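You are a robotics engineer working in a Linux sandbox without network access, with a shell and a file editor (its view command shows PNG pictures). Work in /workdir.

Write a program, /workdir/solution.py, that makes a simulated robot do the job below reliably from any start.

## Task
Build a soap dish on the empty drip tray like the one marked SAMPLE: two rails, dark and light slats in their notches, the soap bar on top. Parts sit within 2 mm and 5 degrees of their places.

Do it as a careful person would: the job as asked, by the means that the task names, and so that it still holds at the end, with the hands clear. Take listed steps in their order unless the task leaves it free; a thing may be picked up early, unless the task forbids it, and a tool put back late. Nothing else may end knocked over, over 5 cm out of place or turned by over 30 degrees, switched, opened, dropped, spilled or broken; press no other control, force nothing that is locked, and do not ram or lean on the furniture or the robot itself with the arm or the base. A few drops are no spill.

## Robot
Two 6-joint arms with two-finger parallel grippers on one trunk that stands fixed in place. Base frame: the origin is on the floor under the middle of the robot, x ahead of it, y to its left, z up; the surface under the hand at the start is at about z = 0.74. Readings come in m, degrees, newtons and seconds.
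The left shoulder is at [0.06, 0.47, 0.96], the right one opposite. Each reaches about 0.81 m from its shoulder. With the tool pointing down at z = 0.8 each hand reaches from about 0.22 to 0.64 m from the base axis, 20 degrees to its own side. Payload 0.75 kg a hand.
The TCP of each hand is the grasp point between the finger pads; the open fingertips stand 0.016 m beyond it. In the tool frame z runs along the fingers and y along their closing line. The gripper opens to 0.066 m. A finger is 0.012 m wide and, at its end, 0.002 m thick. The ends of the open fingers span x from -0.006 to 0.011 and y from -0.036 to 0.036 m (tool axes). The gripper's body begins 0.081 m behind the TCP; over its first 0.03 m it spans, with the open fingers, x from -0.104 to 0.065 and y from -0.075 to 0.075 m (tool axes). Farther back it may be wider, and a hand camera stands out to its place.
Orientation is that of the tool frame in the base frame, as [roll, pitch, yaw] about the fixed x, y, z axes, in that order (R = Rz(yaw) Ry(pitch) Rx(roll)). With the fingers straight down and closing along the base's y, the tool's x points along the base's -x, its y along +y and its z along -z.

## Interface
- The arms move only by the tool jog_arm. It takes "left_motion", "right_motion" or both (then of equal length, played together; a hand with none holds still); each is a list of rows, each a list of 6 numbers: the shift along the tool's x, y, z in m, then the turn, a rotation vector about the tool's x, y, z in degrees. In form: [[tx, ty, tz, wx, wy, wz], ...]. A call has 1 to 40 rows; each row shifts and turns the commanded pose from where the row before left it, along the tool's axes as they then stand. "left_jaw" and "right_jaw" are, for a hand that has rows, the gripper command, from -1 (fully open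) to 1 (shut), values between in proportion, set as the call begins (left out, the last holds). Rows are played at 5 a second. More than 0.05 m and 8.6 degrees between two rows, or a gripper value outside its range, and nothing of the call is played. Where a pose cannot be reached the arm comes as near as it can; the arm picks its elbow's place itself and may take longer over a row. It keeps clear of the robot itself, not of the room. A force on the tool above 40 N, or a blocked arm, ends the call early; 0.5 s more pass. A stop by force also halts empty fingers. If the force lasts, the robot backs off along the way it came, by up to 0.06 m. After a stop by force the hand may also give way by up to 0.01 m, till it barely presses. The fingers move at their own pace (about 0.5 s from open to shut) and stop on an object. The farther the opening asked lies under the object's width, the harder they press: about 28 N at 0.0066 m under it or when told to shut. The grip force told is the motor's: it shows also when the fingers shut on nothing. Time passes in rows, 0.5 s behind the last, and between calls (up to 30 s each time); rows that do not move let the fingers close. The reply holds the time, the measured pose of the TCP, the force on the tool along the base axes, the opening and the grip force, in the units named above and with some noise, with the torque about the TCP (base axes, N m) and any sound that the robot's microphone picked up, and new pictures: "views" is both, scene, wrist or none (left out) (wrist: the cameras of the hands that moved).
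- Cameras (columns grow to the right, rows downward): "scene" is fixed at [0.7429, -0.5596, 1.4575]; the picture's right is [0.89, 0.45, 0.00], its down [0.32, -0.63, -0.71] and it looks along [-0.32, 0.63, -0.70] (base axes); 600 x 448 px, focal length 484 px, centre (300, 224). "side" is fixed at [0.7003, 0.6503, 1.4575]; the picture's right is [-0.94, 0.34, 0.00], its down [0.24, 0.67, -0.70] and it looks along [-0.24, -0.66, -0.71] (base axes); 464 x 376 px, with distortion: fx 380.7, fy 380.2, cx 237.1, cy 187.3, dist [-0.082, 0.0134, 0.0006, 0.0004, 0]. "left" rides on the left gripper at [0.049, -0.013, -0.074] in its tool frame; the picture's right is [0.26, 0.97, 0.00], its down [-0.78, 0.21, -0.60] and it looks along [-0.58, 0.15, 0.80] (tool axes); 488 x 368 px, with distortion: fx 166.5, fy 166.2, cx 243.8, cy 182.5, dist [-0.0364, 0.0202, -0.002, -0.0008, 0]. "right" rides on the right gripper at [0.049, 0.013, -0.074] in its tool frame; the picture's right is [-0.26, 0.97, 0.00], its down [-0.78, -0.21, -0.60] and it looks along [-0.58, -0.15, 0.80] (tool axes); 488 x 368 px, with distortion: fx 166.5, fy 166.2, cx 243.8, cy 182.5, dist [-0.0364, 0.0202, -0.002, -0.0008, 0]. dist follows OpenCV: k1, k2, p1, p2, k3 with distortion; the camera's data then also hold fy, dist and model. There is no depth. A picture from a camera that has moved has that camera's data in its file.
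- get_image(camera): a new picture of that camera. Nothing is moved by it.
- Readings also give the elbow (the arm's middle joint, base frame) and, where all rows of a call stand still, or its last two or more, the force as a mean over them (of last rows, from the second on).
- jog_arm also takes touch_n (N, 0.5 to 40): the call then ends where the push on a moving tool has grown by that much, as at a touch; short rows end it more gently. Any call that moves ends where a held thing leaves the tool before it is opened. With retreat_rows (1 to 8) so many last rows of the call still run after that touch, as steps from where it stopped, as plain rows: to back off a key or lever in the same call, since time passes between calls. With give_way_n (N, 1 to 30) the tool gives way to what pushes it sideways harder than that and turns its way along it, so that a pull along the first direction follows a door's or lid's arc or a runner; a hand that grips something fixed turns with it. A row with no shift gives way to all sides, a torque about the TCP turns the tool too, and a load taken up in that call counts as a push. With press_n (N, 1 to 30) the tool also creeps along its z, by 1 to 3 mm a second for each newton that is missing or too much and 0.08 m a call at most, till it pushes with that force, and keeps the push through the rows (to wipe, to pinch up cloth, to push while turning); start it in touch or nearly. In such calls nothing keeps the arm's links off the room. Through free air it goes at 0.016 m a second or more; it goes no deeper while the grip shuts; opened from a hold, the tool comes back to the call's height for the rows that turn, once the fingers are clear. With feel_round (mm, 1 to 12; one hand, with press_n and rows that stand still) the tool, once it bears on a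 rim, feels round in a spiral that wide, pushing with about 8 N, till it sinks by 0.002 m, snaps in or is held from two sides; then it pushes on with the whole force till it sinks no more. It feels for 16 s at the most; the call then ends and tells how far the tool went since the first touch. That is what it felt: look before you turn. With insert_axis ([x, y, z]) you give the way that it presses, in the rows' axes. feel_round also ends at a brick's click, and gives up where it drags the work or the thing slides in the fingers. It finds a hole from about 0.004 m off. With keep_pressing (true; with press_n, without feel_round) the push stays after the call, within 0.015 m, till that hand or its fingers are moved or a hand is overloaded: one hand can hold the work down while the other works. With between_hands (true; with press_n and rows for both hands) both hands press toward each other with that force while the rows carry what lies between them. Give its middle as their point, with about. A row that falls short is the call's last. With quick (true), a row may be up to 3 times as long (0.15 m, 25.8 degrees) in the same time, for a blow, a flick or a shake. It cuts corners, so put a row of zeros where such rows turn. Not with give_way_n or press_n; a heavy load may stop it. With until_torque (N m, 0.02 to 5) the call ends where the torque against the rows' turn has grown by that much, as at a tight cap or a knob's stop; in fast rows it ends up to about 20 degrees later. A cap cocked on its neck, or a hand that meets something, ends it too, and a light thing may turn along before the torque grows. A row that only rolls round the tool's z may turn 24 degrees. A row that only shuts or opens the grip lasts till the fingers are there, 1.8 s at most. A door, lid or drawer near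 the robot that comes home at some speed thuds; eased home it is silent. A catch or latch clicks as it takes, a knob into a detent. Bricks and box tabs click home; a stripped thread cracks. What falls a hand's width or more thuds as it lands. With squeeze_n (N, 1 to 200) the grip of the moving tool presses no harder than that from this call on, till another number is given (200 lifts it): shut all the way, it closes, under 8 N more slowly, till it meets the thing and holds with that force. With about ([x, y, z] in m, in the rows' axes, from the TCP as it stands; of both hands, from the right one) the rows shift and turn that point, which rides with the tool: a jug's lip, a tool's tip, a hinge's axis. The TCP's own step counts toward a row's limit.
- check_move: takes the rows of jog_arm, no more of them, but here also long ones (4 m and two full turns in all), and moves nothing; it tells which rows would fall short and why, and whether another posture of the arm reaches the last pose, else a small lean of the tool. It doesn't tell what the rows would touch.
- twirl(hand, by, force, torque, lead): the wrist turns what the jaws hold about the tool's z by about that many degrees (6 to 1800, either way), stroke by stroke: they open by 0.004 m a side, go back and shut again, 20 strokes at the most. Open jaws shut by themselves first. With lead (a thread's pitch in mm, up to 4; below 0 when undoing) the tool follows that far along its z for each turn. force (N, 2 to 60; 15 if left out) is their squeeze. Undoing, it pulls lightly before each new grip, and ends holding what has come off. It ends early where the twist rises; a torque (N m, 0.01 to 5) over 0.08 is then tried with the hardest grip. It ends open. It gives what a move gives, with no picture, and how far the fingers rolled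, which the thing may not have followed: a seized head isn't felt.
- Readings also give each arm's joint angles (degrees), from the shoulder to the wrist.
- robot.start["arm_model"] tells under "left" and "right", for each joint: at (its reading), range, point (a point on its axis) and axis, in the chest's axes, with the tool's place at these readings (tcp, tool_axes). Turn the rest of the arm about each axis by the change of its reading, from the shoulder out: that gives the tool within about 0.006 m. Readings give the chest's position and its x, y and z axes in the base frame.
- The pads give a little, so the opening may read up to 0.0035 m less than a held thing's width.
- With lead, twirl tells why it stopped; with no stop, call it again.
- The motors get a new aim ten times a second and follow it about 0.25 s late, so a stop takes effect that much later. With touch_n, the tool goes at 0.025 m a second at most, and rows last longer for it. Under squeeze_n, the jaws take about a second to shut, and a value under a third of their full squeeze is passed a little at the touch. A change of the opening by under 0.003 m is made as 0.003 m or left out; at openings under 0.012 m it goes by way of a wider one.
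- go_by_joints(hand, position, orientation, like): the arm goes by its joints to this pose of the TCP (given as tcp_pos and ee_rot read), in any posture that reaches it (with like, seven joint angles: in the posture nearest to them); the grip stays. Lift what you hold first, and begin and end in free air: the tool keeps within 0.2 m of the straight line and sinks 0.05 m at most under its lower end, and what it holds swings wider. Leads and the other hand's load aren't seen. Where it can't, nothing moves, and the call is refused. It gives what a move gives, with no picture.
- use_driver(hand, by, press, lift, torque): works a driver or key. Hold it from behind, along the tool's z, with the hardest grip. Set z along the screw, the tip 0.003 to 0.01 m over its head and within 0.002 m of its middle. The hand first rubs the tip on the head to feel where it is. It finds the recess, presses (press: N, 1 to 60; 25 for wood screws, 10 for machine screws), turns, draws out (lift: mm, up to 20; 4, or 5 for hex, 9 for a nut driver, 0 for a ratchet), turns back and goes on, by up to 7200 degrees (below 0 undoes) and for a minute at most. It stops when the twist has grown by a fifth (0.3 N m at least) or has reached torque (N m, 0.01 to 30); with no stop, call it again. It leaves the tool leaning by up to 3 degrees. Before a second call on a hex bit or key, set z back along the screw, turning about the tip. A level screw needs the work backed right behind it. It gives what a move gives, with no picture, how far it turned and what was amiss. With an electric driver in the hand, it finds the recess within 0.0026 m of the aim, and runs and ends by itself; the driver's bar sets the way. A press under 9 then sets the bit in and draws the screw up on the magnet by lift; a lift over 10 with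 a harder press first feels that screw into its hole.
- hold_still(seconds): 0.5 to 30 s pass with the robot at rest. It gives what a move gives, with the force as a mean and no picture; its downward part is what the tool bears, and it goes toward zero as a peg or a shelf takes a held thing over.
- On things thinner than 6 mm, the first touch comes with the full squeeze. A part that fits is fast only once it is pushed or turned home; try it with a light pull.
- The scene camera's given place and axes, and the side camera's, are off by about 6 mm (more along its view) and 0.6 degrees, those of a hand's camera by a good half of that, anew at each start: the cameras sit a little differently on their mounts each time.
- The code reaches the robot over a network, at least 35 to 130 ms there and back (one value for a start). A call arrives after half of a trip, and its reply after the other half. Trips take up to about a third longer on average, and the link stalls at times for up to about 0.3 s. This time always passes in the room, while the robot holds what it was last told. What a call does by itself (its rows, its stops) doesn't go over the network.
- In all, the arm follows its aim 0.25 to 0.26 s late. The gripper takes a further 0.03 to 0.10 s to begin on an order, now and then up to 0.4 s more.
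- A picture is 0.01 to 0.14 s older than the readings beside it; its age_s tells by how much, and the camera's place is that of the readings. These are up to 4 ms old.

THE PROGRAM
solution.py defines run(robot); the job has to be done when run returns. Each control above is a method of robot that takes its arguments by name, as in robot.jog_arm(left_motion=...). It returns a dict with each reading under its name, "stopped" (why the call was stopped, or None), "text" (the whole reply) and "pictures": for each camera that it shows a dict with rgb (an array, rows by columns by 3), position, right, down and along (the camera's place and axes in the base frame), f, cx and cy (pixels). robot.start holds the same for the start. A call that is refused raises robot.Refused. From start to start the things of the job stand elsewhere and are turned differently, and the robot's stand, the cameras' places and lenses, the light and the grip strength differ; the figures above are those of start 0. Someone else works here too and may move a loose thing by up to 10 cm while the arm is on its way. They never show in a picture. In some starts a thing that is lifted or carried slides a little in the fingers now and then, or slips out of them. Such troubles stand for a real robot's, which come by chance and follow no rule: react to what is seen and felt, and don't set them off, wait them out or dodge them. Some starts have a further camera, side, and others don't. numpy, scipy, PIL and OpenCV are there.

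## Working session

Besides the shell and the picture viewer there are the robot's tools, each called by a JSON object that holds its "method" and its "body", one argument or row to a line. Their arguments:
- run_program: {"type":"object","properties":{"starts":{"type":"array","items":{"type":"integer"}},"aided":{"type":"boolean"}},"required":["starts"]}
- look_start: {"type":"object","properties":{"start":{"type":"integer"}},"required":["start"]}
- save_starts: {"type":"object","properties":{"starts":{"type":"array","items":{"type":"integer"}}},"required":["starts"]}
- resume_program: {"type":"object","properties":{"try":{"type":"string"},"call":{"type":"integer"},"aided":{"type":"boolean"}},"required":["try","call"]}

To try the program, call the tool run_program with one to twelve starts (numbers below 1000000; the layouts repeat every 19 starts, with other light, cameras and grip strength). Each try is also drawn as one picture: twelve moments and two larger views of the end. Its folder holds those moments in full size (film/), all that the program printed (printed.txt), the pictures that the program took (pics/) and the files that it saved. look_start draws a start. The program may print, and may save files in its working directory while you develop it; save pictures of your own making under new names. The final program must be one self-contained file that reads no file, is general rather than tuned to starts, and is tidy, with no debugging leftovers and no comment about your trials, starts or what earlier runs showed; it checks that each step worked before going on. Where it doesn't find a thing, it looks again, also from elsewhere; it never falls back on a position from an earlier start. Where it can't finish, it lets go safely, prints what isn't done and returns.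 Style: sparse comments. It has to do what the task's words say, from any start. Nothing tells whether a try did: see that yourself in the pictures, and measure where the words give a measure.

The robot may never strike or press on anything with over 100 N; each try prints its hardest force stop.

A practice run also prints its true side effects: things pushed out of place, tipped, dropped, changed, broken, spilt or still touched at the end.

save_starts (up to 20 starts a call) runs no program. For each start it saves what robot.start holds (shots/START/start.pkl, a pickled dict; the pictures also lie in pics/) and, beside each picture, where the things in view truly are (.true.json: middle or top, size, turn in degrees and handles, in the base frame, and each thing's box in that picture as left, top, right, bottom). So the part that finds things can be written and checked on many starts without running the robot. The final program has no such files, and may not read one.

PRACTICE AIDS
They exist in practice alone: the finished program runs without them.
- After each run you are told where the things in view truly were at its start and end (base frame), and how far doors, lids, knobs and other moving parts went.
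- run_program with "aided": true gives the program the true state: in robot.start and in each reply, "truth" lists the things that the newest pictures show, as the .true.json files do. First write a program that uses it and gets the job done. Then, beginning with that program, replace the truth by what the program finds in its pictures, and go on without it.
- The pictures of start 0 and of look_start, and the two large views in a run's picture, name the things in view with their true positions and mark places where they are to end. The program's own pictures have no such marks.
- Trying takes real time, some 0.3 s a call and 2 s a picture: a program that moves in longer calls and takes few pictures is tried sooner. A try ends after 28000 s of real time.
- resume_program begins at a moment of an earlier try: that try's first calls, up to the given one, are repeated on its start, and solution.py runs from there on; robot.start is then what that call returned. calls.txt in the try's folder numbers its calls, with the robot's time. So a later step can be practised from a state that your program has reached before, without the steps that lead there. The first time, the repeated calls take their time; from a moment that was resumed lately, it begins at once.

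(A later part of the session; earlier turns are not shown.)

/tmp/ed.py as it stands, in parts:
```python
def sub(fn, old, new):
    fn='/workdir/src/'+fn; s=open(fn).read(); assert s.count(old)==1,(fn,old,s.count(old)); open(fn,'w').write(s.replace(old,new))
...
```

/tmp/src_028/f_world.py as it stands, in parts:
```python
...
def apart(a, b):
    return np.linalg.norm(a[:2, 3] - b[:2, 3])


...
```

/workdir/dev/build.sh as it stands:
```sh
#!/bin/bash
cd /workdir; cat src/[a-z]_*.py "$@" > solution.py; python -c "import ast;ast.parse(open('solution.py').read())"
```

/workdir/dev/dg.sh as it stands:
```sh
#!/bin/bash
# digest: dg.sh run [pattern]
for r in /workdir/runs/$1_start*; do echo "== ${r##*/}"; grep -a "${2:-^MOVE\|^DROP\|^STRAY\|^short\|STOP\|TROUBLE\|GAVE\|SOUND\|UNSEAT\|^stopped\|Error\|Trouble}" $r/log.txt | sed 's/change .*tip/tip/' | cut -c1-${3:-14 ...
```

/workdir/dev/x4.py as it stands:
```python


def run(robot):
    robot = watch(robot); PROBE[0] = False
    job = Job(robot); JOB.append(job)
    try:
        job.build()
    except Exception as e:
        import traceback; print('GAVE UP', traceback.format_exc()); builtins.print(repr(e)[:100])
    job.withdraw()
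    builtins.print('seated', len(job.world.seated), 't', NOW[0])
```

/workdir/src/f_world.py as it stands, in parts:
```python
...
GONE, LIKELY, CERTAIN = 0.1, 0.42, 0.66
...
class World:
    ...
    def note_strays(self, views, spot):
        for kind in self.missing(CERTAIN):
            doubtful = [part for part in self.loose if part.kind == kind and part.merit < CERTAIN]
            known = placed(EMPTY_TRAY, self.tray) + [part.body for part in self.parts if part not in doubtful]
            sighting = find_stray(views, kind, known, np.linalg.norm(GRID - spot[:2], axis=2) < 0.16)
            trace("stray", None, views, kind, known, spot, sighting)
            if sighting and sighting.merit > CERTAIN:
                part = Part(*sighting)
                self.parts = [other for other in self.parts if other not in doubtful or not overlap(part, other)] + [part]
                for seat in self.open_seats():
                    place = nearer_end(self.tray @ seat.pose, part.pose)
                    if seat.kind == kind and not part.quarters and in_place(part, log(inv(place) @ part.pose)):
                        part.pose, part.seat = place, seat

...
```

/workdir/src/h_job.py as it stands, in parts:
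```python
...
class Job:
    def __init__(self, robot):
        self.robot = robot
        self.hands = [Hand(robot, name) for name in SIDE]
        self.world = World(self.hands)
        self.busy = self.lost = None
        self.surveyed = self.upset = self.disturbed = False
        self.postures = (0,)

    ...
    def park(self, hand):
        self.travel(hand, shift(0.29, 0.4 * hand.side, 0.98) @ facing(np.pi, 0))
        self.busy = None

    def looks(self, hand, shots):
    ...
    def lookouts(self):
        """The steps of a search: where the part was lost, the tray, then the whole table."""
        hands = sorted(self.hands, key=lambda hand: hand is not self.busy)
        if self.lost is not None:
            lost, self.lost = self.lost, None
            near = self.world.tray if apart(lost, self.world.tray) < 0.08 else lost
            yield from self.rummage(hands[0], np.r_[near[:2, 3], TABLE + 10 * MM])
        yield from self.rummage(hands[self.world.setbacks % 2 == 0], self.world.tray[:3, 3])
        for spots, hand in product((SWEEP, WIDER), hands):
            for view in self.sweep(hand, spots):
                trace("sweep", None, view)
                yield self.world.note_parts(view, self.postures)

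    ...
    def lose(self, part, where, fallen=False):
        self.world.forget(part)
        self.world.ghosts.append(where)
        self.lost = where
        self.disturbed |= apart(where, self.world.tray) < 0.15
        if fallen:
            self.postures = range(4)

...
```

View /workdir/dev/z.png

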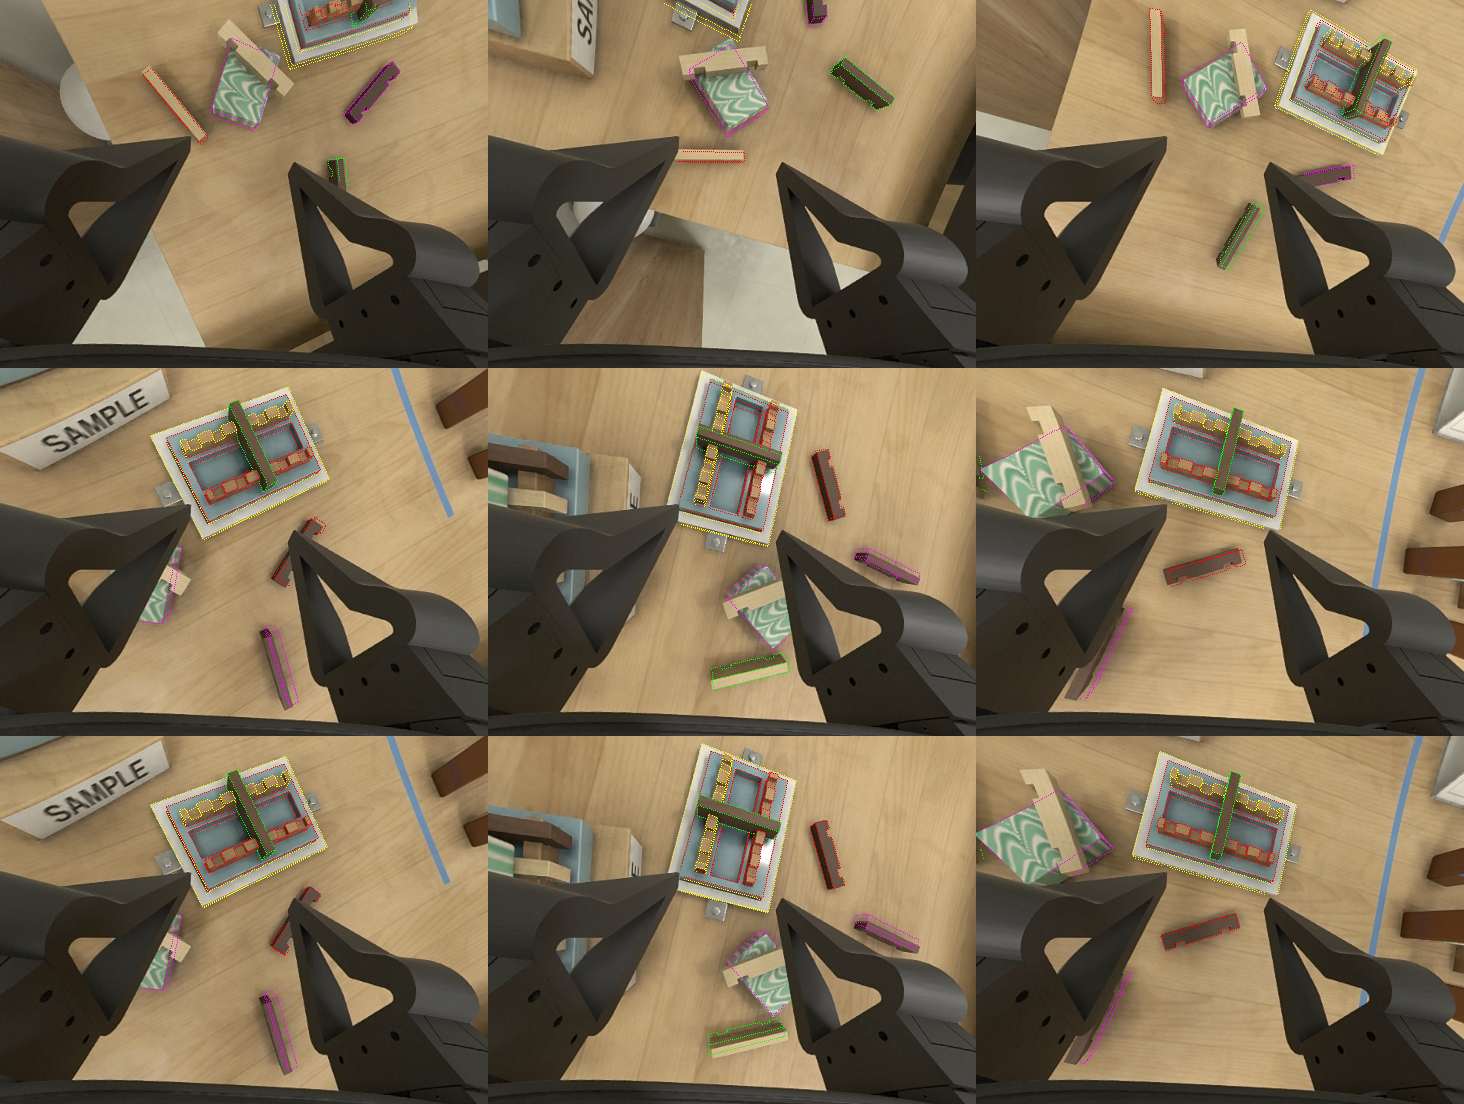

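```bash
cd /workdir; cat > /tmp/e2.py <<'EOF'
exec(open('/tmp/ed.py').read())
sub('f_world.py', 'if sighting and sighting.merit > CERTAIN:', 'if sighting and sighting.merit > 0.82 - 0.03 * self.setbacks:')
sub('h_job.py', '''        if self.lost is not None:
            lost, self.lost = self.lost, None
            near = self.world.tray if apart(lost, self.world.tray) < 0.08 else lost
''', '''        for lost in self.world.ghosts[-1:]:
            near = self.world.tray if apart(lost, self.world.tray) < 0.08 else lost
''')
sub('h_job.py', "        self.busy = self.lost = None\n", "        self.busy = None\n")
sub('h_job.py', "        self.lost = where\n", "")
EOF
python /tmp/e2.py; dev/dg.sh 030 "^MOVE\|^DROP\|TROUBLE\|UNSEAT\|^short\|meeting" 110 | sed -n 20,110p
```

```text
TROUBLE the fingers missed the rail part
MOVE 285 t833 rail/3 [61 83] l c53.0 a-52 l0 p-32 STAGE
TROUBLE the fingers missed the rail part
MOVE 312 t940 rail/2 [69 68] l c20.7 a-52 l24 p-36 STAGE
TROUBLE the fingers missed the rail part
TROUBLE no rail part can be reached
TROUBLE no rail part can be reached
TROUBLE no rail part can be reached
== 030_start42
MOVE 36 t128 rail [ -51 -158] r c0.0 a-11 l38 p0 SEAT [-27   0] r-10.0
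MOVE 63 t188 rail [-96  19] r c4.8 a-36 l38 p0 SEAT [27  0] r-14.5
MOVE 94 t254 dark [-272  -92] r c0.0 a2 l38 p0 SEAT [0 0] r10.0
DROP dark [-1.  6. 64.]
TROUBLE dropped on purpose
MOVE 120 t345 dark/1 [1 7] r c2.9 a0 l42 p0 STAGE
MOVE 143 t394 dark [-239  251] l c2.8 a0 l33 p0 STAGE
MOVE 160 t432 dark [-254  183] r c0.0 a2 l38 p0 SEAT [0 0] r10.0
MOVE 187 t498 light [-162  180] l c0.2 a2 l42 p0 SEAT [ 0 26] r-10.0
DROP light [-78. 157.  59.]
TROUBLE dropped on purpose
TROUBLE a light part cannot be found
MOVE 265 t906 light/1 [-67 149] l c5.8 a-32 l33 p0 STAGE
MOVE 290 t966 light [-68 236] l c2.5 a-5 l42 p0 SEAT [ 0 26] r-10.0
MOVE 316 t1023 light/1 [-124   88] l c11.2 a-12 l33 p0 STAGE
meeting left [420.   0. 920.] -70.0 -59.99999999999999
MOVE 346 t1086 light [-190   -8] r c0.0 a2 l38 p0 SEAT [  0 -26] r10.0
DROP light [-10. -86.  70.]
TROUBLE dropped on purpose
MOVE 371 t1173 light/1 [ -9 -99] r c7.6 a-12 l33 p-15 STAGE
meeting right [470.   0. 920.] 110.0 -29.999999999999996
MOVE 401 t1241 light [-191   -7] r c0.0 a2 l38 p0 SEAT [  0 -26] r10.0
MOVE 427 t1305 dark [-234   73] l c0.6 a2 l27 p0 SEAT [ 0 52] r-10.0
MOVE 457 t1379 dark/1 [-126   -6] l c5.8 a-12 l33 p0 STAGE
meeting left [470.   0. 920.] -110.0 29.999999999999996
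MOVE 491 t1448 dark [-125   -7] r c0.0 a2 l38 p0 SEAT [  0 -52] r10.0
DROP dark [19.  7. 57.]
TROUBLE dropped on purpose
MOVE 512 t1492 dark [-127   -7] r c0.0 a2 l38 p0 SEAT [  0 -52] r10.0
MOVE 538 t1552 soap [-73 157] l c3.4 a14 l33 p-5 STAGE
MOVE 558 t1595 soap [-127  119] r c0.0 a0 l38 p0 SEAT [0 0] r-9.1
== 030_start46
MOVE 36 t127 rail [ -90 -208] r c0.0 a-11 l38 p0 SEAT [-27   0] r-10.0
DROP rail [-32.  39.  48.]
TROUBLE dropped on purpose
MOVE 64 t239 rail/1 [-3 47] r c7.7 a-26 l33 p0 STAGE
MOVE 85 t288 rail [-220 -186] r c0.0 a-11 l38 p0 SEAT [-27   0] r-10.0
MOVE 116 t349 rail/1 [-196   82] l c11.6 a-36 l33 p0 STAGE
meeting left [470.   0. 920.] -110.0 29.999999999999996
MOVE 147 t413 rail [-196   49] r c5.5 a-36 l38 p0 SEAT [27  0] r-16.0
DROP rail [-60.  16.  49.]
TROUBLE dropped on purpose
MOVE 168 t477 rail/3 [-73  75] l c10.7 a-36 l0 p0 STAGE
meeting left [320.   0. 870.] -70.0 -59.99999999999999
MOVE 201 t542 rail [-261   18] r c5.5 a-36 l38 p0 SEAT [27  0] r-16.0
MOVE 231 t597 dark [-201  -53] r c0.0 a2 l38 p0 SEAT [0 0] r10.0
DROP dark [-41. -51.  55.]
TROUBLE dropped on purpose
MOVE 256 t688 dark/3 [-49 -32] r c3.5 a-32 l12 p0 STAGE
short right stopped in row 8 (right hand): the held thing left the tool; the commanded pose is now the measure
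TROUBLE the right arm was stopped in row 8 (right hand): the held thing left the tool; the commanded pose is n
MOVE 291 t844 dark/1 [-70 -67] r c3.7 a0 l24 p0 STAGE
MOVE 312 t902 dark [-142   22] r c1.0 a2 l33 p5 SEAT [0 0] r10.0
MOVE 339 t971 light [-50 268] l c0.0 a2 l38 p0 SEAT [ 0 26] r-10.0
DROP light [-54.  33.  73.]
TROUBLE dropped on purpose
MOVE 365 t1073 light/1 [-45  36] l c6.2 a-32 l12 p-5 STAGE
MOVE 394 t1131 light [-256  154] l c0.0 a2 l38 p0 SEAT [ 0 26] r-10.0
MOVE 421 t1196 light/3 [-131   48] l c6.9 a-12 l33 p0 STAGE
meeting left [470.   0. 920.] -110.0 29.999999999999996
MOVE 452 t1266 light [-133   17] r c0.0 a2 l38 p0 SEAT [  0 -26] r10.0
DROP light [-47. -76.  68.]
TROUBLE dropped on purpose
MOVE 478 t1354 light/1 [ -47 -123] r c2.7 a16 l33 p0 STAGE
MOVE 504 t1408 light/3 [ -68 -207] r c5.6 a-12 l33 p0 STAGE
meeting right [420.   0. 920.] 70.0 59.99999999999999
MOVE 536 t1478 light [-164   17] r c0.2 a2 l38 p-5 SEAT [  0 -26] r10.0
MOVE 566 t1547 dark [-124  172] l c0.0 a2 l38 p0 SEAT [ 0 52] r-10.0
MOVE 595 t1619 dark/1 [ -98 -108] r c5.6 a-12 l33 p0 STAGE
TROUBLE the dark part is not where it was seen
MOVE 608 t1671 dark/1 [-100  -41] l c2.9 a-12 l33 p5 STAGE
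meeting left [470.   0. 920.] -110.0 29.999999999999996
MOVE 639 t1742 dark [-132   17] r c0.0 a2 l38 p0 SEAT [  0 -52] r10.0
MOVE 664 t1796 soap [-13 153] l c3.2 a-12 l42 p0 SEAT [0 0] r12.1
```

```bash
cd /workdir; dev/build.sh dev/tr.py dev/x4.py; du -sh runs; df -h /workdir | tail -1
```

```text
4.0G	runs
/dev/vda        252G  5.5G   76G   7% /
```

{"method": "run_program", "body": {
  "starts": [32,33,36,57,58,59,60,61,62,63],
  "aided": true
}}

```text
start 32: the program ran to its end; ended at 739 s after 309 calls; force stops 0; side effects: none; picture: runs/031_start32/film.png
truly, at the start (base frame, m): notched rail middle [0.368, 0.042, 0.75], turned -87.0 degrees; notched rail middle [0.581, -0.208, 0.75], turned -56.0 degrees; dark slat middle [0.478, 0.236, 0.749], turned 148.0 degrees; light slat middle [0.469, -0.116, 0.749], turned 5.0 degrees; dark slat middle [0.42, -0.196, 0.749], turned 118.0 degrees; light slat middle [0.322, 0.151, 0.749], turned -92.0 degrees; dark slat middle [0.615, 0.205, 0.749], turned 21.0 degrees; spearmint soap bar middle [0.447, 0.112, 0.752], turned -28.0 degrees; drip tray middle [0.588, -0.02, 0.748], turned -90.0 degrees; rosemary scent bottle middle [0.448, -0.355, 0.788], turned -87.0 degrees
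truly, at the end (base frame, m): notched rail middle [0.561, -0.02, 0.758], turned -90.0 degrees; notched rail middle [0.615, -0.02, 0.758], turned 90.0 degrees; dark slat middle [0.588, -0.071, 0.767], turned 0.0 degrees; light slat middle [0.588, -0.046, 0.767], turned 0.0 degrees; dark slat middle [0.588, -0.02, 0.767], turned -180.0 degrees; light slat middle [0.588, 0.006, 0.767], turned -180.0 degrees; dark slat middle [0.588, 0.032, 0.767], turned 0.0 degrees; spearmint soap bar middle [0.588, -0.019, 0.788], turned -91.0 degrees; rosemary scent bottle middle [0.448, -0.355, 0.788], turned -87.0 degrees; spearmint scent bottle middle [0.538, -0.335, 0.788], turned -86.0 degrees; eucalyptus scent bottle middle [0.633, -0.365, 0.788], turned -96.0 degrees
seated 8 t 739.4

start 33: the program ran to its end; ended at 806 s after 331 calls; force stops 0; side effects: none; picture: runs/031_start33/film.png
truly, at the start (base frame, m): notched rail middle [0.307, -0.133, 0.75], turned 157.0 degrees; notched rail middle [0.619, -0.195, 0.75], turned -138.0 degrees; dark slat middle [0.464, 0.061, 0.749], turned 97.0 degrees; light slat middle [0.293, 0.056, 0.749], turned -84.0 degrees; dark slat middle [0.399, 0.196, 0.749], turned 96.0 degrees; light slat middle [0.504, 0.104, 0.749], turned 79.0 degrees; dark slat middle [0.474, -0.083, 0.749], turned 120.0 degrees; spearmint soap bar middle [0.628, 0.152, 0.752], turned 11.0 degrees; rosemary scent bottle middle [0.448, -0.355, 0.788], turned -87.0 degrees; spearmint scent bottle middle [0.538, -0.335, 0.788], turned -86.0 degrees; drip tray middle [0.588, -0.02, 0.748], turned -90.0 degrees; eucalyptus scent bottle middle [0.633, -0.365, 0.788], turned -96.0 degrees
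truly, at the end (base frame, m): notched rail middle [0.562, -0.019, 0.758], turned 90.0 degrees; notched rail middle [0.616, -0.019, 0.758], turned -90.0 degrees; dark slat middle [0.589, 0.033, 0.767], turned 180.0 degrees; light slat middle [0.589, -0.045, 0.767], turned -180.0 degrees; dark slat middle [0.589, -0.071, 0.767], turned 0.0 degrees; light slat middle [0.589, 0.007, 0.767], turned 180.0 degrees; dark slat middle [0.589, -0.019, 0.767], turned 0.0 degrees; spearmint soap bar middle [0.59, -0.018, 0.788], turned 90.0 degrees; rosemary scent bottle middle [0.448, -0.355, 0.788], turned -87.0 degrees; spearmint scent bottle middle [0.538, -0.335, 0.788], turned -86.0 degrees; eucalyptus scent bottle middle [0.633, -0.365, 0.788], turned -96.0 degrees
seated 8 t 806.2

start 36: the program ran to its end; ended at 737 s after 314 calls; force stops 0; side effects: none; picture: runs/031_start36/film.png
truly, at the start (base frame, m): notched rail middle [0.401, -0.265, 0.75], turned -2.0 degrees; notched rail middle [0.542, -0.212, 0.75], turned -121.0 degrees; dark slat middle [0.484, 0.084, 0.749], turned -172.0 degrees; light slat middle [0.446, 0.014, 0.749], turned 75.0 degrees; dark slat middle [0.368, -0.081, 0.749], turned -3.0 degrees; light slat middle [0.436, -0.135, 0.749], turned 18.0 degrees; dark slat middle [0.373, 0.153, 0.749], turned -25.0 degrees; spearmint soap bar middle [0.559, 0.186, 0.752], turned -71.0 degrees; rosemary scent bottle middle [0.448, -0.355, 0.788], turned -87.0 degrees; spearmint scent bottle middle [0.538, -0.335, 0.788], turned -86.0 degrees; drip tray middle [0.588, -0.02, 0.748], turned -90.0 degrees; eucalyptus scent bottle middle [0.633, -0.365, 0.788], turned -96.0 degrees
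truly, at the end (base frame, m): notched rail middle [0.562, -0.018, 0.758], turned 90.0 degrees; notched rail middle [0.616, -0.019, 0.758], turned 90.0 degrees; dark slat middle [0.589, -0.07, 0.767], turned 180.0 degrees; light slat middle [0.589, -0.045, 0.767], turned 0.0 degrees; dark slat middle [0.589, -0.019, 0.767], turned 180.0 degrees; light slat middle [0.589, 0.007, 0.767], turned 0.0 degrees; dark slat middle [0.589, 0.033, 0.767], turned 179.0 degrees; spearmint soap bar middle [0.589, -0.019, 0.788], turned -90.0 degrees; rosemary scent bottle middle [0.448, -0.355, 0.788], turned -87.0 degrees; spearmint scent bottle middle [0.538, -0.335, 0.788], turned -86.0 degrees; eucalyptus scent bottle middle [0.633, -0.365, 0.788], turned -96.0 degrees
seated 8 t 737.4

start 57: the program ran to its end; ended at 752 s after 315 calls; force stops 0; side effects: none; picture: runs/031_start57/film.png
truly, at the start (base frame, m): notched rail middle [0.331, 0.098, 0.75], turned -72.0 degrees; notched rail middle [0.608, -0.191, 0.75], turned -53.0 degrees; dark slat middle [0.439, -0.175, 0.749], turned -52.0 degrees; light slat middle [0.7, 0.274, 0.749], turned -101.0 degrees; dark slat middle [0.425, 0.038, 0.749], turned -49.0 degrees; light slat middle [0.687, 0.174, 0.749], turned 15.0 degrees; dark slat middle [0.526, 0.232, 0.749], turned -30.0 degrees; spearmint soap bar middle [0.388, 0.244, 0.752], turned 6.0 degrees; rosemary scent bottle middle [0.448, -0.305, 0.788], turned -87.0 degrees; spearmint scent bottle middle [0.538, -0.285, 0.788], turned -86.0 degrees; drip tray middle [0.588, 0.03, 0.748], turned -90.0 degrees
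truly, at the end (base frame, m): notched rail middle [0.56, 0.03, 0.758], turned -90.0 degrees; notched rail middle [0.614, 0.03, 0.758], turned -90.0 degrees; dark slat middle [0.587, -0.022, 0.767], turned 0.0 degrees; light slat middle [0.587, 0.004, 0.767], turned 0.0 degrees; dark slat middle [0.587, 0.082, 0.767], turned 0.0 degrees; light slat middle [0.587, 0.056, 0.767], turned 0.0 degrees; dark slat middle [0.587, 0.03, 0.767], turned 0.0 degrees; spearmint soap bar middle [0.589, 0.03, 0.788], turned -90.0 degrees; rosemary scent bottle middle [0.448, -0.305, 0.788], turned -87.0 degrees; spearmint scent bottle middle [0.538, -0.285, 0.788], turned -86.0 degrees; eucalyptus scent bottle middle [0.633, -0.315, 0.788], turned -96.0 degrees
seated 8 t 751.7

start 58: the program ran to its end; ended at 832 s after 347 calls; force stops 0; side effects: none; picture: runs/031_start58/film.png
truly, at the start (base frame, m): notched rail middle [0.319, 0.049, 0.75], turned 111.0 degrees; notched rail middle [0.595, -0.181, 0.75], turned -172.0 degrees; dark slat middle [0.351, 0.218, 0.749], turned -147.0 degrees; light slat middle [0.443, 0.03, 0.749], turned -122.0 degrees; dark slat middle [0.588, 0.162, 0.749], turned -107.0 degrees; light slat middle [0.459, 0.203, 0.749], turned 128.0 degrees; dark slat middle [0.368, -0.198, 0.749], turned -75.0 degrees; spearmint soap bar middle [0.416, -0.097, 0.752], turned 15.0 degrees; rosemary scent bottle middle [0.448, -0.355, 0.788], turned -87.0 degrees; drip tray middle [0.588, -0.02, 0.748], turned -90.0 degrees
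truly, at the end (base frame, m): notched rail middle [0.615, -0.02, 0.758], turned 90.0 degrees; notched rail middle [0.561, -0.02, 0.758], turned -90.0 degrees; dark slat middle [0.588, 0.032, 0.767], turned 0.0 degrees; light slat middle [0.588, 0.006, 0.767], turned 0.0 degrees; dark slat middle [0.588, -0.072, 0.767], turned 0.0 degrees; light slat middle [0.588, -0.046, 0.767], turned 180.0 degrees; dark slat middle [0.588, -0.02, 0.767], turned 0.0 degrees; spearmint soap bar middle [0.588, -0.02, 0.788], turned 90.0 degrees; rosemary scent bottle middle [0.448, -0.355, 0.788], turned -87.0 degrees; spearmint scent bottle middle [0.538, -0.335, 0.788], turned -86.0 degrees; eucalyptus scent bottle middle [0.633, -0.365, 0.788], turned -96.0 degrees
seated 8 t 831.7

start 59: the program ran to its end; ended at 832 s after 354 calls; force stops 0; side effects: none; picture: runs/031_start59/film.png
truly, at the start (base frame, m): notched rail middle [0.324, -0.141, 0.75], turned -171.0 degrees; notched rail middle [0.412, -0.275, 0.75], turned 36.0 degrees; dark slat middle [0.379, 0.148, 0.749], turned -60.0 degrees; light slat middle [0.732, 0.199, 0.749], turned -61.0 degrees; dark slat middle [0.349, 0.036, 0.749], turned -80.0 degrees; light slat middle [0.651, 0.166, 0.749], turned -115.0 degrees; dark slat middle [0.404, 0.251, 0.749], turned -25.0 degrees; spearmint soap bar middle [0.475, 0.143, 0.752], turned -13.0 degrees; rosemary scent bottle middle [0.448, -0.355, 0.788], turned -87.0 degrees; spearmint scent bottle middle [0.538, -0.335, 0.788], turned -86.0 degrees; drip tray middle [0.588, -0.02, 0.748], turned -90.0 degrees
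truly, at the end (base frame, m): notched rail middle [0.562, -0.019, 0.758], turned 90.0 degrees; notched rail middle [0.616, -0.019, 0.758], turned -90.0 degrees; dark slat middle [0.59, -0.071, 0.767], turned 180.0 degrees; light slat middle [0.59, 0.007, 0.767], turned 0.0 degrees; dark slat middle [0.59, -0.019, 0.767], turned 180.0 degrees; light slat middle [0.59, -0.045, 0.767], turned 180.0 degrees; dark slat middle [0.59, 0.033, 0.767], turned 180.0 degrees; spearmint soap bar middle [0.59, -0.02, 0.788], turned -90.0 degrees; rosemary scent bottle middle [0.448, -0.355, 0.788], turned -87.0 degrees; spearmint scent bottle middle [0.538, -0.335, 0.788], turned -86.0 degrees; eucalyptus scent bottle middle [0.633, -0.365, 0.788], turned -96.0 degrees
seated 8 t 832.0

start 60: the program ran to its end; ended at 689 s after 271 calls; force stops 0; side effects: none; picture: runs/031_start60/film.png
truly, at the start (base frame, m): notched rail middle [0.456, -0.133, 0.75], turned -57.0 degrees; notched rail middle [0.369, -0.101, 0.75], turned -96.0 degrees; dark slat middle [0.329, 0.183, 0.749], turned 93.0 degrees; light slat middle [0.694, 0.217, 0.749], turned -126.0 degrees; dark slat middle [0.431, 0.083, 0.749], turned -110.0 degrees; light slat middle [0.579, -0.199, 0.749], turned -52.0 degrees; dark slat middle [0.304, 0.009, 0.749], turned -39.0 degrees; spearmint soap bar middle [0.555, 0.252, 0.752], turned 152.0 degrees; rosemary scent bottle middle [0.448, -0.305, 0.788], turned -87.0 degrees; spearmint scent bottle middle [0.538, -0.285, 0.788], turned -86.0 degrees
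truly, at the end (base frame, m): notched rail middle [0.616, 0.031, 0.758], turned -90.0 degrees; notched rail middle [0.562, 0.03, 0.758], turned -90.0 degrees; dark slat middle [0.589, 0.03, 0.767], turned 1.0 degrees; light slat middle [0.589, 0.056, 0.767], turned -180.0 degrees; dark slat middle [0.589, 0.082, 0.767], turned 0.0 degrees; light slat middle [0.589, 0.004, 0.767], turned 0.0 degrees; dark slat middle [0.59, -0.022, 0.767], turned -180.0 degrees; spearmint soap bar middle [0.589, 0.03, 0.788], turned 90.0 degrees; rosemary scent bottle middle [0.448, -0.305, 0.788], turned -87.0 degrees; spearmint scent bottle middle [0.538, -0.285, 0.788], turned -86.0 degrees; eucalyptus scent bottle middle [0.633, -0.315, 0.788], turned -96.0 degrees
seated 8 t 688.9

start 61: the program ran to its end; ended at 1022 s after 396 calls; force stops 0; side effects: none; picture: runs/031_start61/film.png
truly, at the start (base frame, m): notched rail middle [0.534, -0.178, 0.75], turned 17.0 degrees; notched rail middle [0.49, -0.002, 0.75], turned 92.0 degrees; dark slat middle [0.355, 0.06, 0.749], turned -10.0 degrees; light slat middle [0.428, 0.159, 0.749], turned -88.0 degrees; dark slat middle [0.351, 0.228, 0.749], turned 45.0 degrees; light slat middle [0.517, 0.216, 0.749], turned 20.0 degrees; dark slat middle [0.314, -0.117, 0.749], turned 66.0 degrees; spearmint soap bar middle [0.516, 0.136, 0.752], turned 143.0 degrees; rosemary scent bottle middle [0.448, -0.355, 0.788], turned -87.0 degrees; spearmint scent bottle middle [0.538, -0.335, 0.788], turned -86.0 degrees; drip tray middle [0.588, -0.02, 0.748], turned -90.0 degrees
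truly, at the end (base frame, m): notched rail middle [0.582, -0.021, 0.759], turned 86.0 degrees; notched rail middle [0.632, -0.024, 0.762], turned 82.0 degrees; dark slat middle [0.603, -0.077, 0.774], turned -8.0 degrees; light slat middle [0.631, -0.034, 0.791], turned 94.0 degrees; dark slat middle [0.613, 0.042, 0.77], turned -42.0 degrees; light slat middle [0.605, -0.051, 0.772], turned 172.0 degrees; dark slat middle [0.607, -0.024, 0.772], turned 175.0 degrees; spearmint soap bar middle [0.582, -0.023, 0.789], turned -100.0 degrees; rosemary scent bottle middle [0.448, -0.355, 0.788], turned -87.0 degrees; spearmint scent bottle middle [0.538, -0.335, 0.788], turned -86.0 degrees; drip tray middle [0.589, -0.021, 0.748], turned -90.0 degrees
Trouble('the right arm was at the end of its reach')
seated 5 t 1021.9

start 62: the program ran to its end; ended at 745 s after 302 calls; force stops 0; side effects: none; picture: runs/031_start62/film.png
truly, at the start (base frame, m): notched rail middle [0.324, -0.174, 0.75], turned -7.0 degrees; notched rail middle [0.587, -0.216, 0.75], turned 58.0 degrees; dark slat middle [0.456, -0.002, 0.749], turned -130.0 degrees; light slat middle [0.473, 0.145, 0.749], turned 28.0 degrees; dark slat middle [0.561, 0.226, 0.749], turned -29.0 degrees; light slat middle [0.46, -0.163, 0.749], turned 143.0 degrees; dark slat middle [0.318, -0.032, 0.749], turned 7.0 degrees; spearmint soap bar middle [0.674, 0.195, 0.752], turned -69.0 degrees; rosemary scent bottle middle [0.448, -0.355, 0.788], turned -87.0 degrees; spearmint scent bottle middle [0.538, -0.335, 0.788], turned -86.0 degrees; drip tray middle [0.588, -0.02, 0.748], turned -90.0 degrees; eucalyptus scent bottle middle [0.633, -0.365, 0.788], turned -96.0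 degrees
truly, at the end (base frame, m): notched rail middle [0.561, -0.02, 0.758], turned -90.0 degrees; notched rail middle [0.615, -0.021, 0.758], turned 90.0 degrees; dark slat middle [0.588, -0.072, 0.767], turned 180.0 degrees; light slat middle [0.588, 0.006, 0.767], turned 0.0 degrees; dark slat middle [0.589, 0.031, 0.767], turned -1.0 degrees; light slat middle [0.588, -0.046, 0.767], turned 0.0 degrees; dark slat middle [0.588, -0.021, 0.767], turned 179.0 degrees; spearmint soap bar middle [0.589, -0.02, 0.788], turned 90.0 degrees; rosemary scent bottle middle [0.448, -0.355, 0.788], turned -87.0 degrees; spearmint scent bottle middle [0.538, -0.335, 0.788], turned -86.0 degrees; eucalyptus scent bottle middle [0.633, -0.365, 0.788], turned -96.0 degrees
seated 8 t 745.1

start 63: the program ran to its end; ended at 815 s after 342 calls; force stops 0; side effects: none; picture: runs/031_start63/film.png
truly, at the start (base frame, m): notched rail middle [0.518, -0.156, 0.75], turned -163.0 degrees; notched rail middle [0.348, -0.139, 0.75], turned 62.0 degrees; dark slat middle [0.427, 0.129, 0.749], turned -61.0 degrees; light slat middle [0.572, 0.293, 0.749], turned -143.0 degrees; dark slat middle [0.355, 0.177, 0.749], turned 99.0 degrees; light slat middle [0.439, -0.044, 0.749], turned -89.0 degrees; dark slat middle [0.296, 0.119, 0.749], turned 81.0 degrees; spearmint soap bar middle [0.416, 0.3, 0.752], turned -79.0 degrees; rosemary scent bottle middle [0.448, -0.305, 0.788], turned -87.0 degrees; spearmint scent bottle middle [0.538, -0.285, 0.788], turned -86.0 degrees; drip tray middle [0.588, 0.03, 0.748], turned -90.0 degrees; eucalyptus scent bottle middle [0.633, -0.315, 0.788], turned -96.0 degrees
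truly, at the end (base frame, m): notched rail middle [0.616, 0.029, 0.758], turned 90.0 degrees; notched rail middle [0.562, 0.029, 0.758], turned 90.0 degrees; dark slat middle [0.589, -0.023, 0.767], turned 0.0 degrees; light slat middle [0.589, 0.055, 0.767], turned 180.0 degrees; dark slat middle [0.589, 0.081, 0.767], turned 0.0 degrees; light slat middle [0.589, 0.003, 0.767], turned 180.0 degrees; dark slat middle [0.589, 0.029, 0.767], turned 0.0 degrees; spearmint soap bar middle [0.589, 0.029, 0.788], turned 90.0 degrees; rosemary scent bottle middle [0.448, -0.305, 0.788], turned -87.0 degrees; spearmint scent bottle middle [0.538, -0.285, 0.788], turned -86.0 degrees; eucalyptus scent bottle middle [0.633, -0.315, 0.788], turned -96.0 degrees
seated 8 t 814.6
```

```bash
cd /workdir; dev/dg.sh 031 "STOP\|TROUBLE\|GAVE\|SOUND\|UNSEAT\|STRAY" 150; grep -a -n "^MOVE" runs/031_start61/log.txt
```

```text
== 031_start32
UNSEATED dark
== 031_start33
== 031_start36
== 031_start57
TROUBLE the dark part is not where it was seen
== 031_start58
UNSEATED dark
== 031_start59
TROUBLE the dark part has slid in the fingers
TROUBLE the dark part is not where it was seen
== 031_start60
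TROUBLE the dark part is not where it was seen
== 031_start61
UNSEATED, lost soap
UNSEATED, lost dark
UNSEATED, lost dark
STRAY dark 122 ('0.59', 'roll -6 pitch 9', 'TRUE [ 14. -56.  26.] -8.0 tilt 31 d [ 2.4 -7.1 -3.5] 0.4')
STRAY soap 123 ('0.72', 'roll 170 pitch 1', 'TRUE [-7. -2. 41.] -100.0 tilt 10 d [-0.9 -1.9 -0.2] 0.5')
STRAY dark 127 ('0.90', 'roll -10 pitch -13', 'TRUE [24. 63. 22.] -42.0 tilt 16 d [-1.1 -2.6  1.6] 0.1')
STRAY soap 128 ('0.78', 'roll -9 pitch 2', 'TRUE [-7. -2. 41.] -100.0 tilt 10 d [-1.1 -3.1  0.2] 1.1')
TROUBLE the right arm was at the end of its reach
TROUBLE the right arm was at the end of its reach
TROUBLE the right arm was at the end of its reach
TROUBLE the right arm was at the end of its reach
TROUBLE the right arm was at the end of its reach
TROUBLE the right arm was at the end of its reach
TROUBLE the right arm was at the end of its reach
TROUBLE the right arm was at the end of its reach
TROUBLE the right arm was at the end of its reach
GAVE UP Traceback (most recent call last):
== 031_start62
== 031_start63
TROUBLE the rail part has slid in the fingers
14:MOVE 36 t126 rail [ -52 -157] r c0.0 a-11 l38 p0 SEAT [-27   0] r-10.0
31:MOVE 64 t188 rail [-96  21] r c4.8 a-36 l38 p0 SEAT [27  0] r-14.5
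48:MOVE 92 t246 dark [-273  -90] r c0.0 a2 l38 p0 SEAT [0 0] r10.0
64:MOVE 117 t305 light [-160  183] l c0.2 a2 l42 p0 SEAT [ 0 26] r-10.0
80:MOVE 144 t373 light [-71 239] l c3.0 a-16 l33 p0 STAGE
88:MOVE 159 t405 light [-213  172] r c0.4 a2 l42 p-5 SEAT [  0 -26] r10.0
108:MOVE 189 t477 dark [-236  255] l c0.0 a2 l38 p0 SEAT [ 0 52] r-10.0
126:MOVE 218 t548 dark [-232   85] l c2.9 a0 l24 p0 STAGE
134:MOVE 234 t580 dark [-246   77] r c0.0 a2 l38 p0 SEAT [  0 -52] r10.0
151:MOVE 261 t648 soap [-72 156] l c3.5 a0 l33 p5 STAGE
159:MOVE 278 t690 soap [-118  139] r c0.5 a0 l42 p0 SEAT [0 0] r-10.6
```

View /workdir/runs/031_start61/film.png

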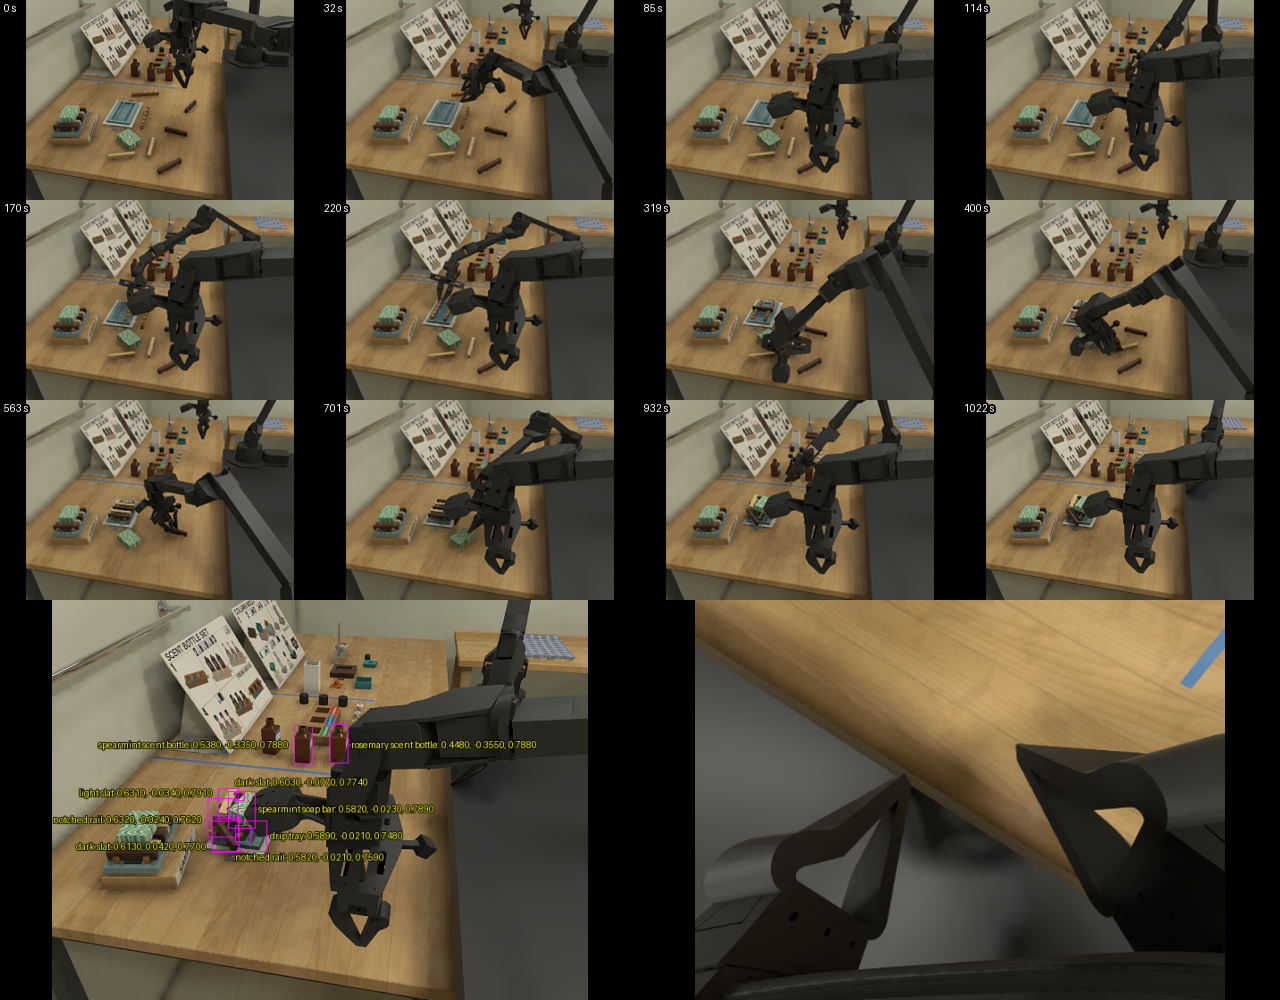

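```bash
cd /workdir; sed -n '151,200p' runs/031_start61/log.txt | cut -c1-210; grep -a "^short" runs/031_start61/log.txt | head -3 | cut -c1-400; sed -n '290,312p' runs/031_start61/calls.txt | cut -c1-200
```

```text
MOVE 261 t648 soap [-72 156] l c3.5 a0 l33 p5 STAGE
  held soap agree 0.93 change [-1.3 -2.1 -0.5  0.  -0.   0.5] tip [ 2.1  1.8 42.2] lean 33.4 v094 TRUE [-73. 155.   4.] 143.0 tilt 0 d [-1.8 -0.  -0.5] 0.2
  held soap agree 0.94 change [-0.  -0.1  0.6 -0.  -0.  -0.2] tip [ 0.3 -1.  14. ] lean 33.1 v095 TRUE [-73. 155.   4.] 143.0 tilt 0 d [-1.5 -0.3  0.6] 0.1
  down miss [ 0.2  1.  -0.5] F [-7.2  3.7  5. ] gap 66.0
  shut miss [1.9 0.3 0.3] F [-5.4  2.7  4.3] gap 53.9
  held soap agree 0.77 change [ 1.1  1.3 -0.1 -5.  -0.5  0.5] tip [ 0.4  0.2 -0.6] lean 32.8 v096 TRUE [-71. 156.  30.] 143.0 tilt 1 d [-2.3 -0.7 -1.1] 0.7
  stage [-119.  141.] 60
  held soap agree 0.83 change [-0.2 -0.  -0.   0.1  0.4  0.1] tip [ 0.5  0.2 -0.5] lean 33.2 v097 TRUE [-119.  139.   31.] -120.0 tilt 4 d [-1.1  0.  -0.9] 0.1
MOVE 278 t690 soap [-118  139] r c0.5 a0 l42 p0 SEAT [0 0] r-10.6
  held soap agree 0.96 change [0.  1.  0.7 0.1 0.1 0.2] tip [-2.  -3.7 38.4] lean 41.9 v098 TRUE [-118.  139.    4.] -120.0 tilt 0 d [-1.1  0.5  0.7] 0.3
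  held soap agree 0.91 change [ 0.   0.2 -0.1 -0.1 -0.1  0. ] tip [-0.8 -0.9 14.6] lean 41.6 v099 TRUE [-118.  139.    4.] -120.0 tilt 0 d [-1.5  0.4 -0.1] 0.4
  down miss [0.2 0.1 0.5] F [-11.8 -15.4   5.7] gap 65.4
  shut miss [1.  0.7 0.8] F [ -8.4 -12.8   4.2] gap 53.3
  held soap agree 0.91 change [ 0.6 -0.3 -0.2  0.1 -0.2 -0. ] tip [ 0.5 -0.2  0.1] lean 41.7 v100 TRUE [-117.  138.   26.] -120.0 tilt 1 d [-1.9 -0.3 -0.5] 0.2
  tray right agree 0.28 inn [-1.6  1.6 -0.1 -0.1 -0.  -0. ] err [-0.5 -0.2  0.   2.8 -0.2  2.4] [-12.7   2.6  -0.8] -0.45 v101
  held soap agree 0.71 change [ 0.2  0.1 -0.2 -0.3 -0.8  0.1] tip [ 0.3 -0.3  0.2] lean 40.9 v102 TRUE [-49.  54.  70.] -84.0 tilt 10 d [-1.5 -2.5  0.5] 0.3
  tray right agree 0.58 inn [-2.5  2.3 -0.9 -0.1 -0.2  0.1] err [-0.5 -0.2  0.   2.8 -0.2  2.4] [-12.7   2.6  -0.8] -0.45 v103
  held soap agree 0.71 change [ 0.6  0.   0.4 -0.1 -0.7  0.5] tip [-0.3 -0.4 -0.1] lean 40.2 v104 TRUE [ 1.  4. 56.] -89.0 tilt 11 d [-1.2 -2.8 -1.9] -0.5
  tray right agree 0.53 inn [-2.4  2.1 -0.9 -0.1 -0.2  0.1] err [-0.5 -0.2  0.   2.8 -0.2  2.4] [-12.7   2.6  -0.8] -0.45 v105
  held soap agree 0.60 change [-0.  -0.1 -1.1  0.2  1.9 -0.1] tip [-0.3 -0.2  0.9] lean 42.0 v106 TRUE [ 2.  4. 53.] -91.0 tilt 12 d [-0.7 -2.  -2.9] 0.4
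  step [2.  1.5 5.3] F [ 1.1  0.7 12.2] 
  tray right agree 0.51 inn [-2.3  2.1 -0.9 -0.1 -0.4  0.1] err [-0.5 -0.2  0.   2.8 -0.2  2.4] [-12.7   2.6  -0.8] -0.45 v107
  held soap agree 0.57 change [-0.2 -0.   0.2  0.1  1.3 -0.2] tip [-0.2 -0.2  0.8] lean 43.4 v108 TRUE [ 2.  3. 53.] -91.0 tilt 11 d [-1.  -1.8 -3. ] 0.5
  step [1.2 1.3 5.2] F [-6.8 -3.5 14.7] 
  tray right agree 0.49 inn [-2.5  2.1 -0.9 -0.1 -0.2  0.2] err [-0.5 -0.2  0.   2.8 -0.2  2.4] [-12.7   2.6  -0.8] -0.45 v109
  held soap agree 0.61 change [-0.2 -0.1  0.4  0.  -0.1 -0. ] tip [ 0.1 -0.2  0. ] lean 43.4 v110 TRUE [ 1.  3. 52.] -91.0 tilt 12 d [-0.6 -2.4 -2.9] 1.0
  step [0.6 0.7 4.1] F [ 6.4  4.3 20.1] 
  tray right agree 0.48 inn [-2.2  2.3 -1.1 -0.1 -0.2  0.2] err [-0.5 -0.2  0.   2.8 -0.2  2.4] [-12.7   2.6  -0.8] -0.45 v111
  held soap agree 0.65 change [ 0.5 -0.2  2.2 -0.  -2.3 -0.3] tip [-0.5  0.1 -1.9] lean 41.1 v112 TRUE [ 1.  3. 52.] -92.0 tilt 12 d [-0.9 -2.3 -4.3] 1.9
  step [0.8 0.4 2.9] F [ 3.8  2.6 19.3] 
  tray right agree 0.53 inn [-2.8  2.  -1.2 -0.1 -0.5  0.2] err [-0.5 -0.2  0.   2.8 -0.2  2.4] [-12.7   2.6  -0.8] -0.45 v113
  held soap agree 0.62 change [ 0.  -0.2  0.4  0.1 -0.2 -0.1] tip [-0.6 -0.1 -2.5] lean 41.0 v114 TRUE [ 1.  2. 52.] -92.0 tilt 12 d [-0.8 -2.3 -5.3] 1.9
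  step [-0.4  0.8  1.7] F [-11.8  -6.4  22.2] 
  loosened 56.4 [-21.5  -0.1  42.6] F [-9.7 -6.9 20.5]
  tray right agree 0.33 inn [-1.6  1.6 -1.1  0.1 -0.4 -0.1] err [-0.5 -0.2  0.   2.8 -0.2  2.4] [-12.7   2.6  -0.8] -0.45 v115
  tray right agree 0.47 inn [-1.6  0.4  0.4 -0.1 -0.3  0.2] err [-0.5 -0.2  0.   2.8 -0.2  2.4] [-12.7   2.6  -0.8] -0.45 v116
  seat soap agree 0.25 [-1.1 -0.9  0.   0.  -0.   0.7] v117 TRUE [-7. -2. 41.] -100.0 tilt 10 d [ 7.9  0.9 -1. ] 10.7
  seat soap agree 0.25 [-1.1 -0.9  0.   0.  -0.   0.7] v118 TRUE [-7. -2. 41.] -100.0 tilt 10 d [ 7.9  0.9 -1. ] 10.7
UNSEATED, lost soap
  seat dark agree 0.13 [-0.   0.  -0.   0.  -0.1  0. ]  TRUE [24. 63. 22.] -42.0 tilt 16 d [-24. -11.  -3.] 42.0
  seat dark agree 0.13 [-0.   0.  -0.   0.  -0.1  0. ]  TRUE [24. 63. 22.] -42.0 tilt 16 d [-24. -11.  -3.] 42.0
UNSEATED, lost dark
  seat dark agree 0.15 [-0.4 -0.2  1.8 -0.2 -0.4  0.3]  TRUE [ 14. -56.  26.] -8.0 tilt 31 d [-14.4   3.8  -5.2] 8.3
  seat dark agree 0.35 [-0.3 -4.8 -1.1 24.4  3.4 -5.1]  TRUE [ 14. -56.  26.] -8.0 tilt 31 d [-14.3  -0.8  -8.1] 3.7
UNSEATED, lost dark
  tray right agree 0.42 inn [-0.1  0.7  0.2 -0.2  0.3  0.2] err [-0.5 -0.2  0.   2.8 -0.2  2.4] [-12.7   2.6  -0.8] -0.45 v119
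  tray right agree 0.31 inn [-0.8  0.4  1.6  0.2 -0.   0. ] err [-0.5 -0.2  0.   2.8 -0.2  2.4] [-12.7   2.6  -0.8] -0.45 v120
  tray right agree 0.40 inn [-2.1  0.4 -0.3 -0.  -0.3  0.1] err [-0.5 -0.2  0.   2.8 -0.2  2.4] [-12.7   2.6  -0.8] -0.45 v121
STRAY dark 122 ('0.59', 'roll -6 pitch 9', 'TRUE [ 14. -56.  26.] -8.0 tilt 31 d [ 2.4 -7.1 -3.5] 0.4')
STRAY soap 123 ('0.72', 'roll 170 pitch 1', 'TRUE [-7. -2. 41.] -100.0 tilt 10 d [-0.9 -1.9 -0.2] 0.5')
short right ["right hand out of reach, approached as far as the arm can: row 1 (row 1: the arm would meet the robot's body; short by 0.008 m and 2.0 degrees)"]
short right ["right hand out of reach, approached as far as the arm can: row 1 (row 1: the arm would meet the robot's body; short by 0.009 m and 1.0 degrees)"]
short right ["right hand out of reach, approached as far as the arm can: row 1 (row 1: the arm would meet the robot's body; short by 0.009 m and 1.0 degrees)"]
290 718.2 s jog_arm
291 719.4 s jog_arm
292 720.6 s jog_arm
293 721.4 s jog_arm
294 723.0 s jog_arm
295 724.4 s jog_arm
296 725.8 s jog_arm
297 727.2 s jog_arm
298 728.6 s jog_arm
299 730.0 s jog_arm
300 731.4 s jog_arm
301 732.8 s jog_arm
302 734.2 s jog_arm
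303 735.6 s jog_arm
304 737.0 s jog_arm
305 737.8 s jog_arm
306 739.2 s jog_arm
307 740.9 s jog_arm
308 742.2 s jog_arm
309 743.4 s jog_arm
310 744.6 s jog_arm
311 746.0 s jog_arm
312 747.2 s jog_arm
```

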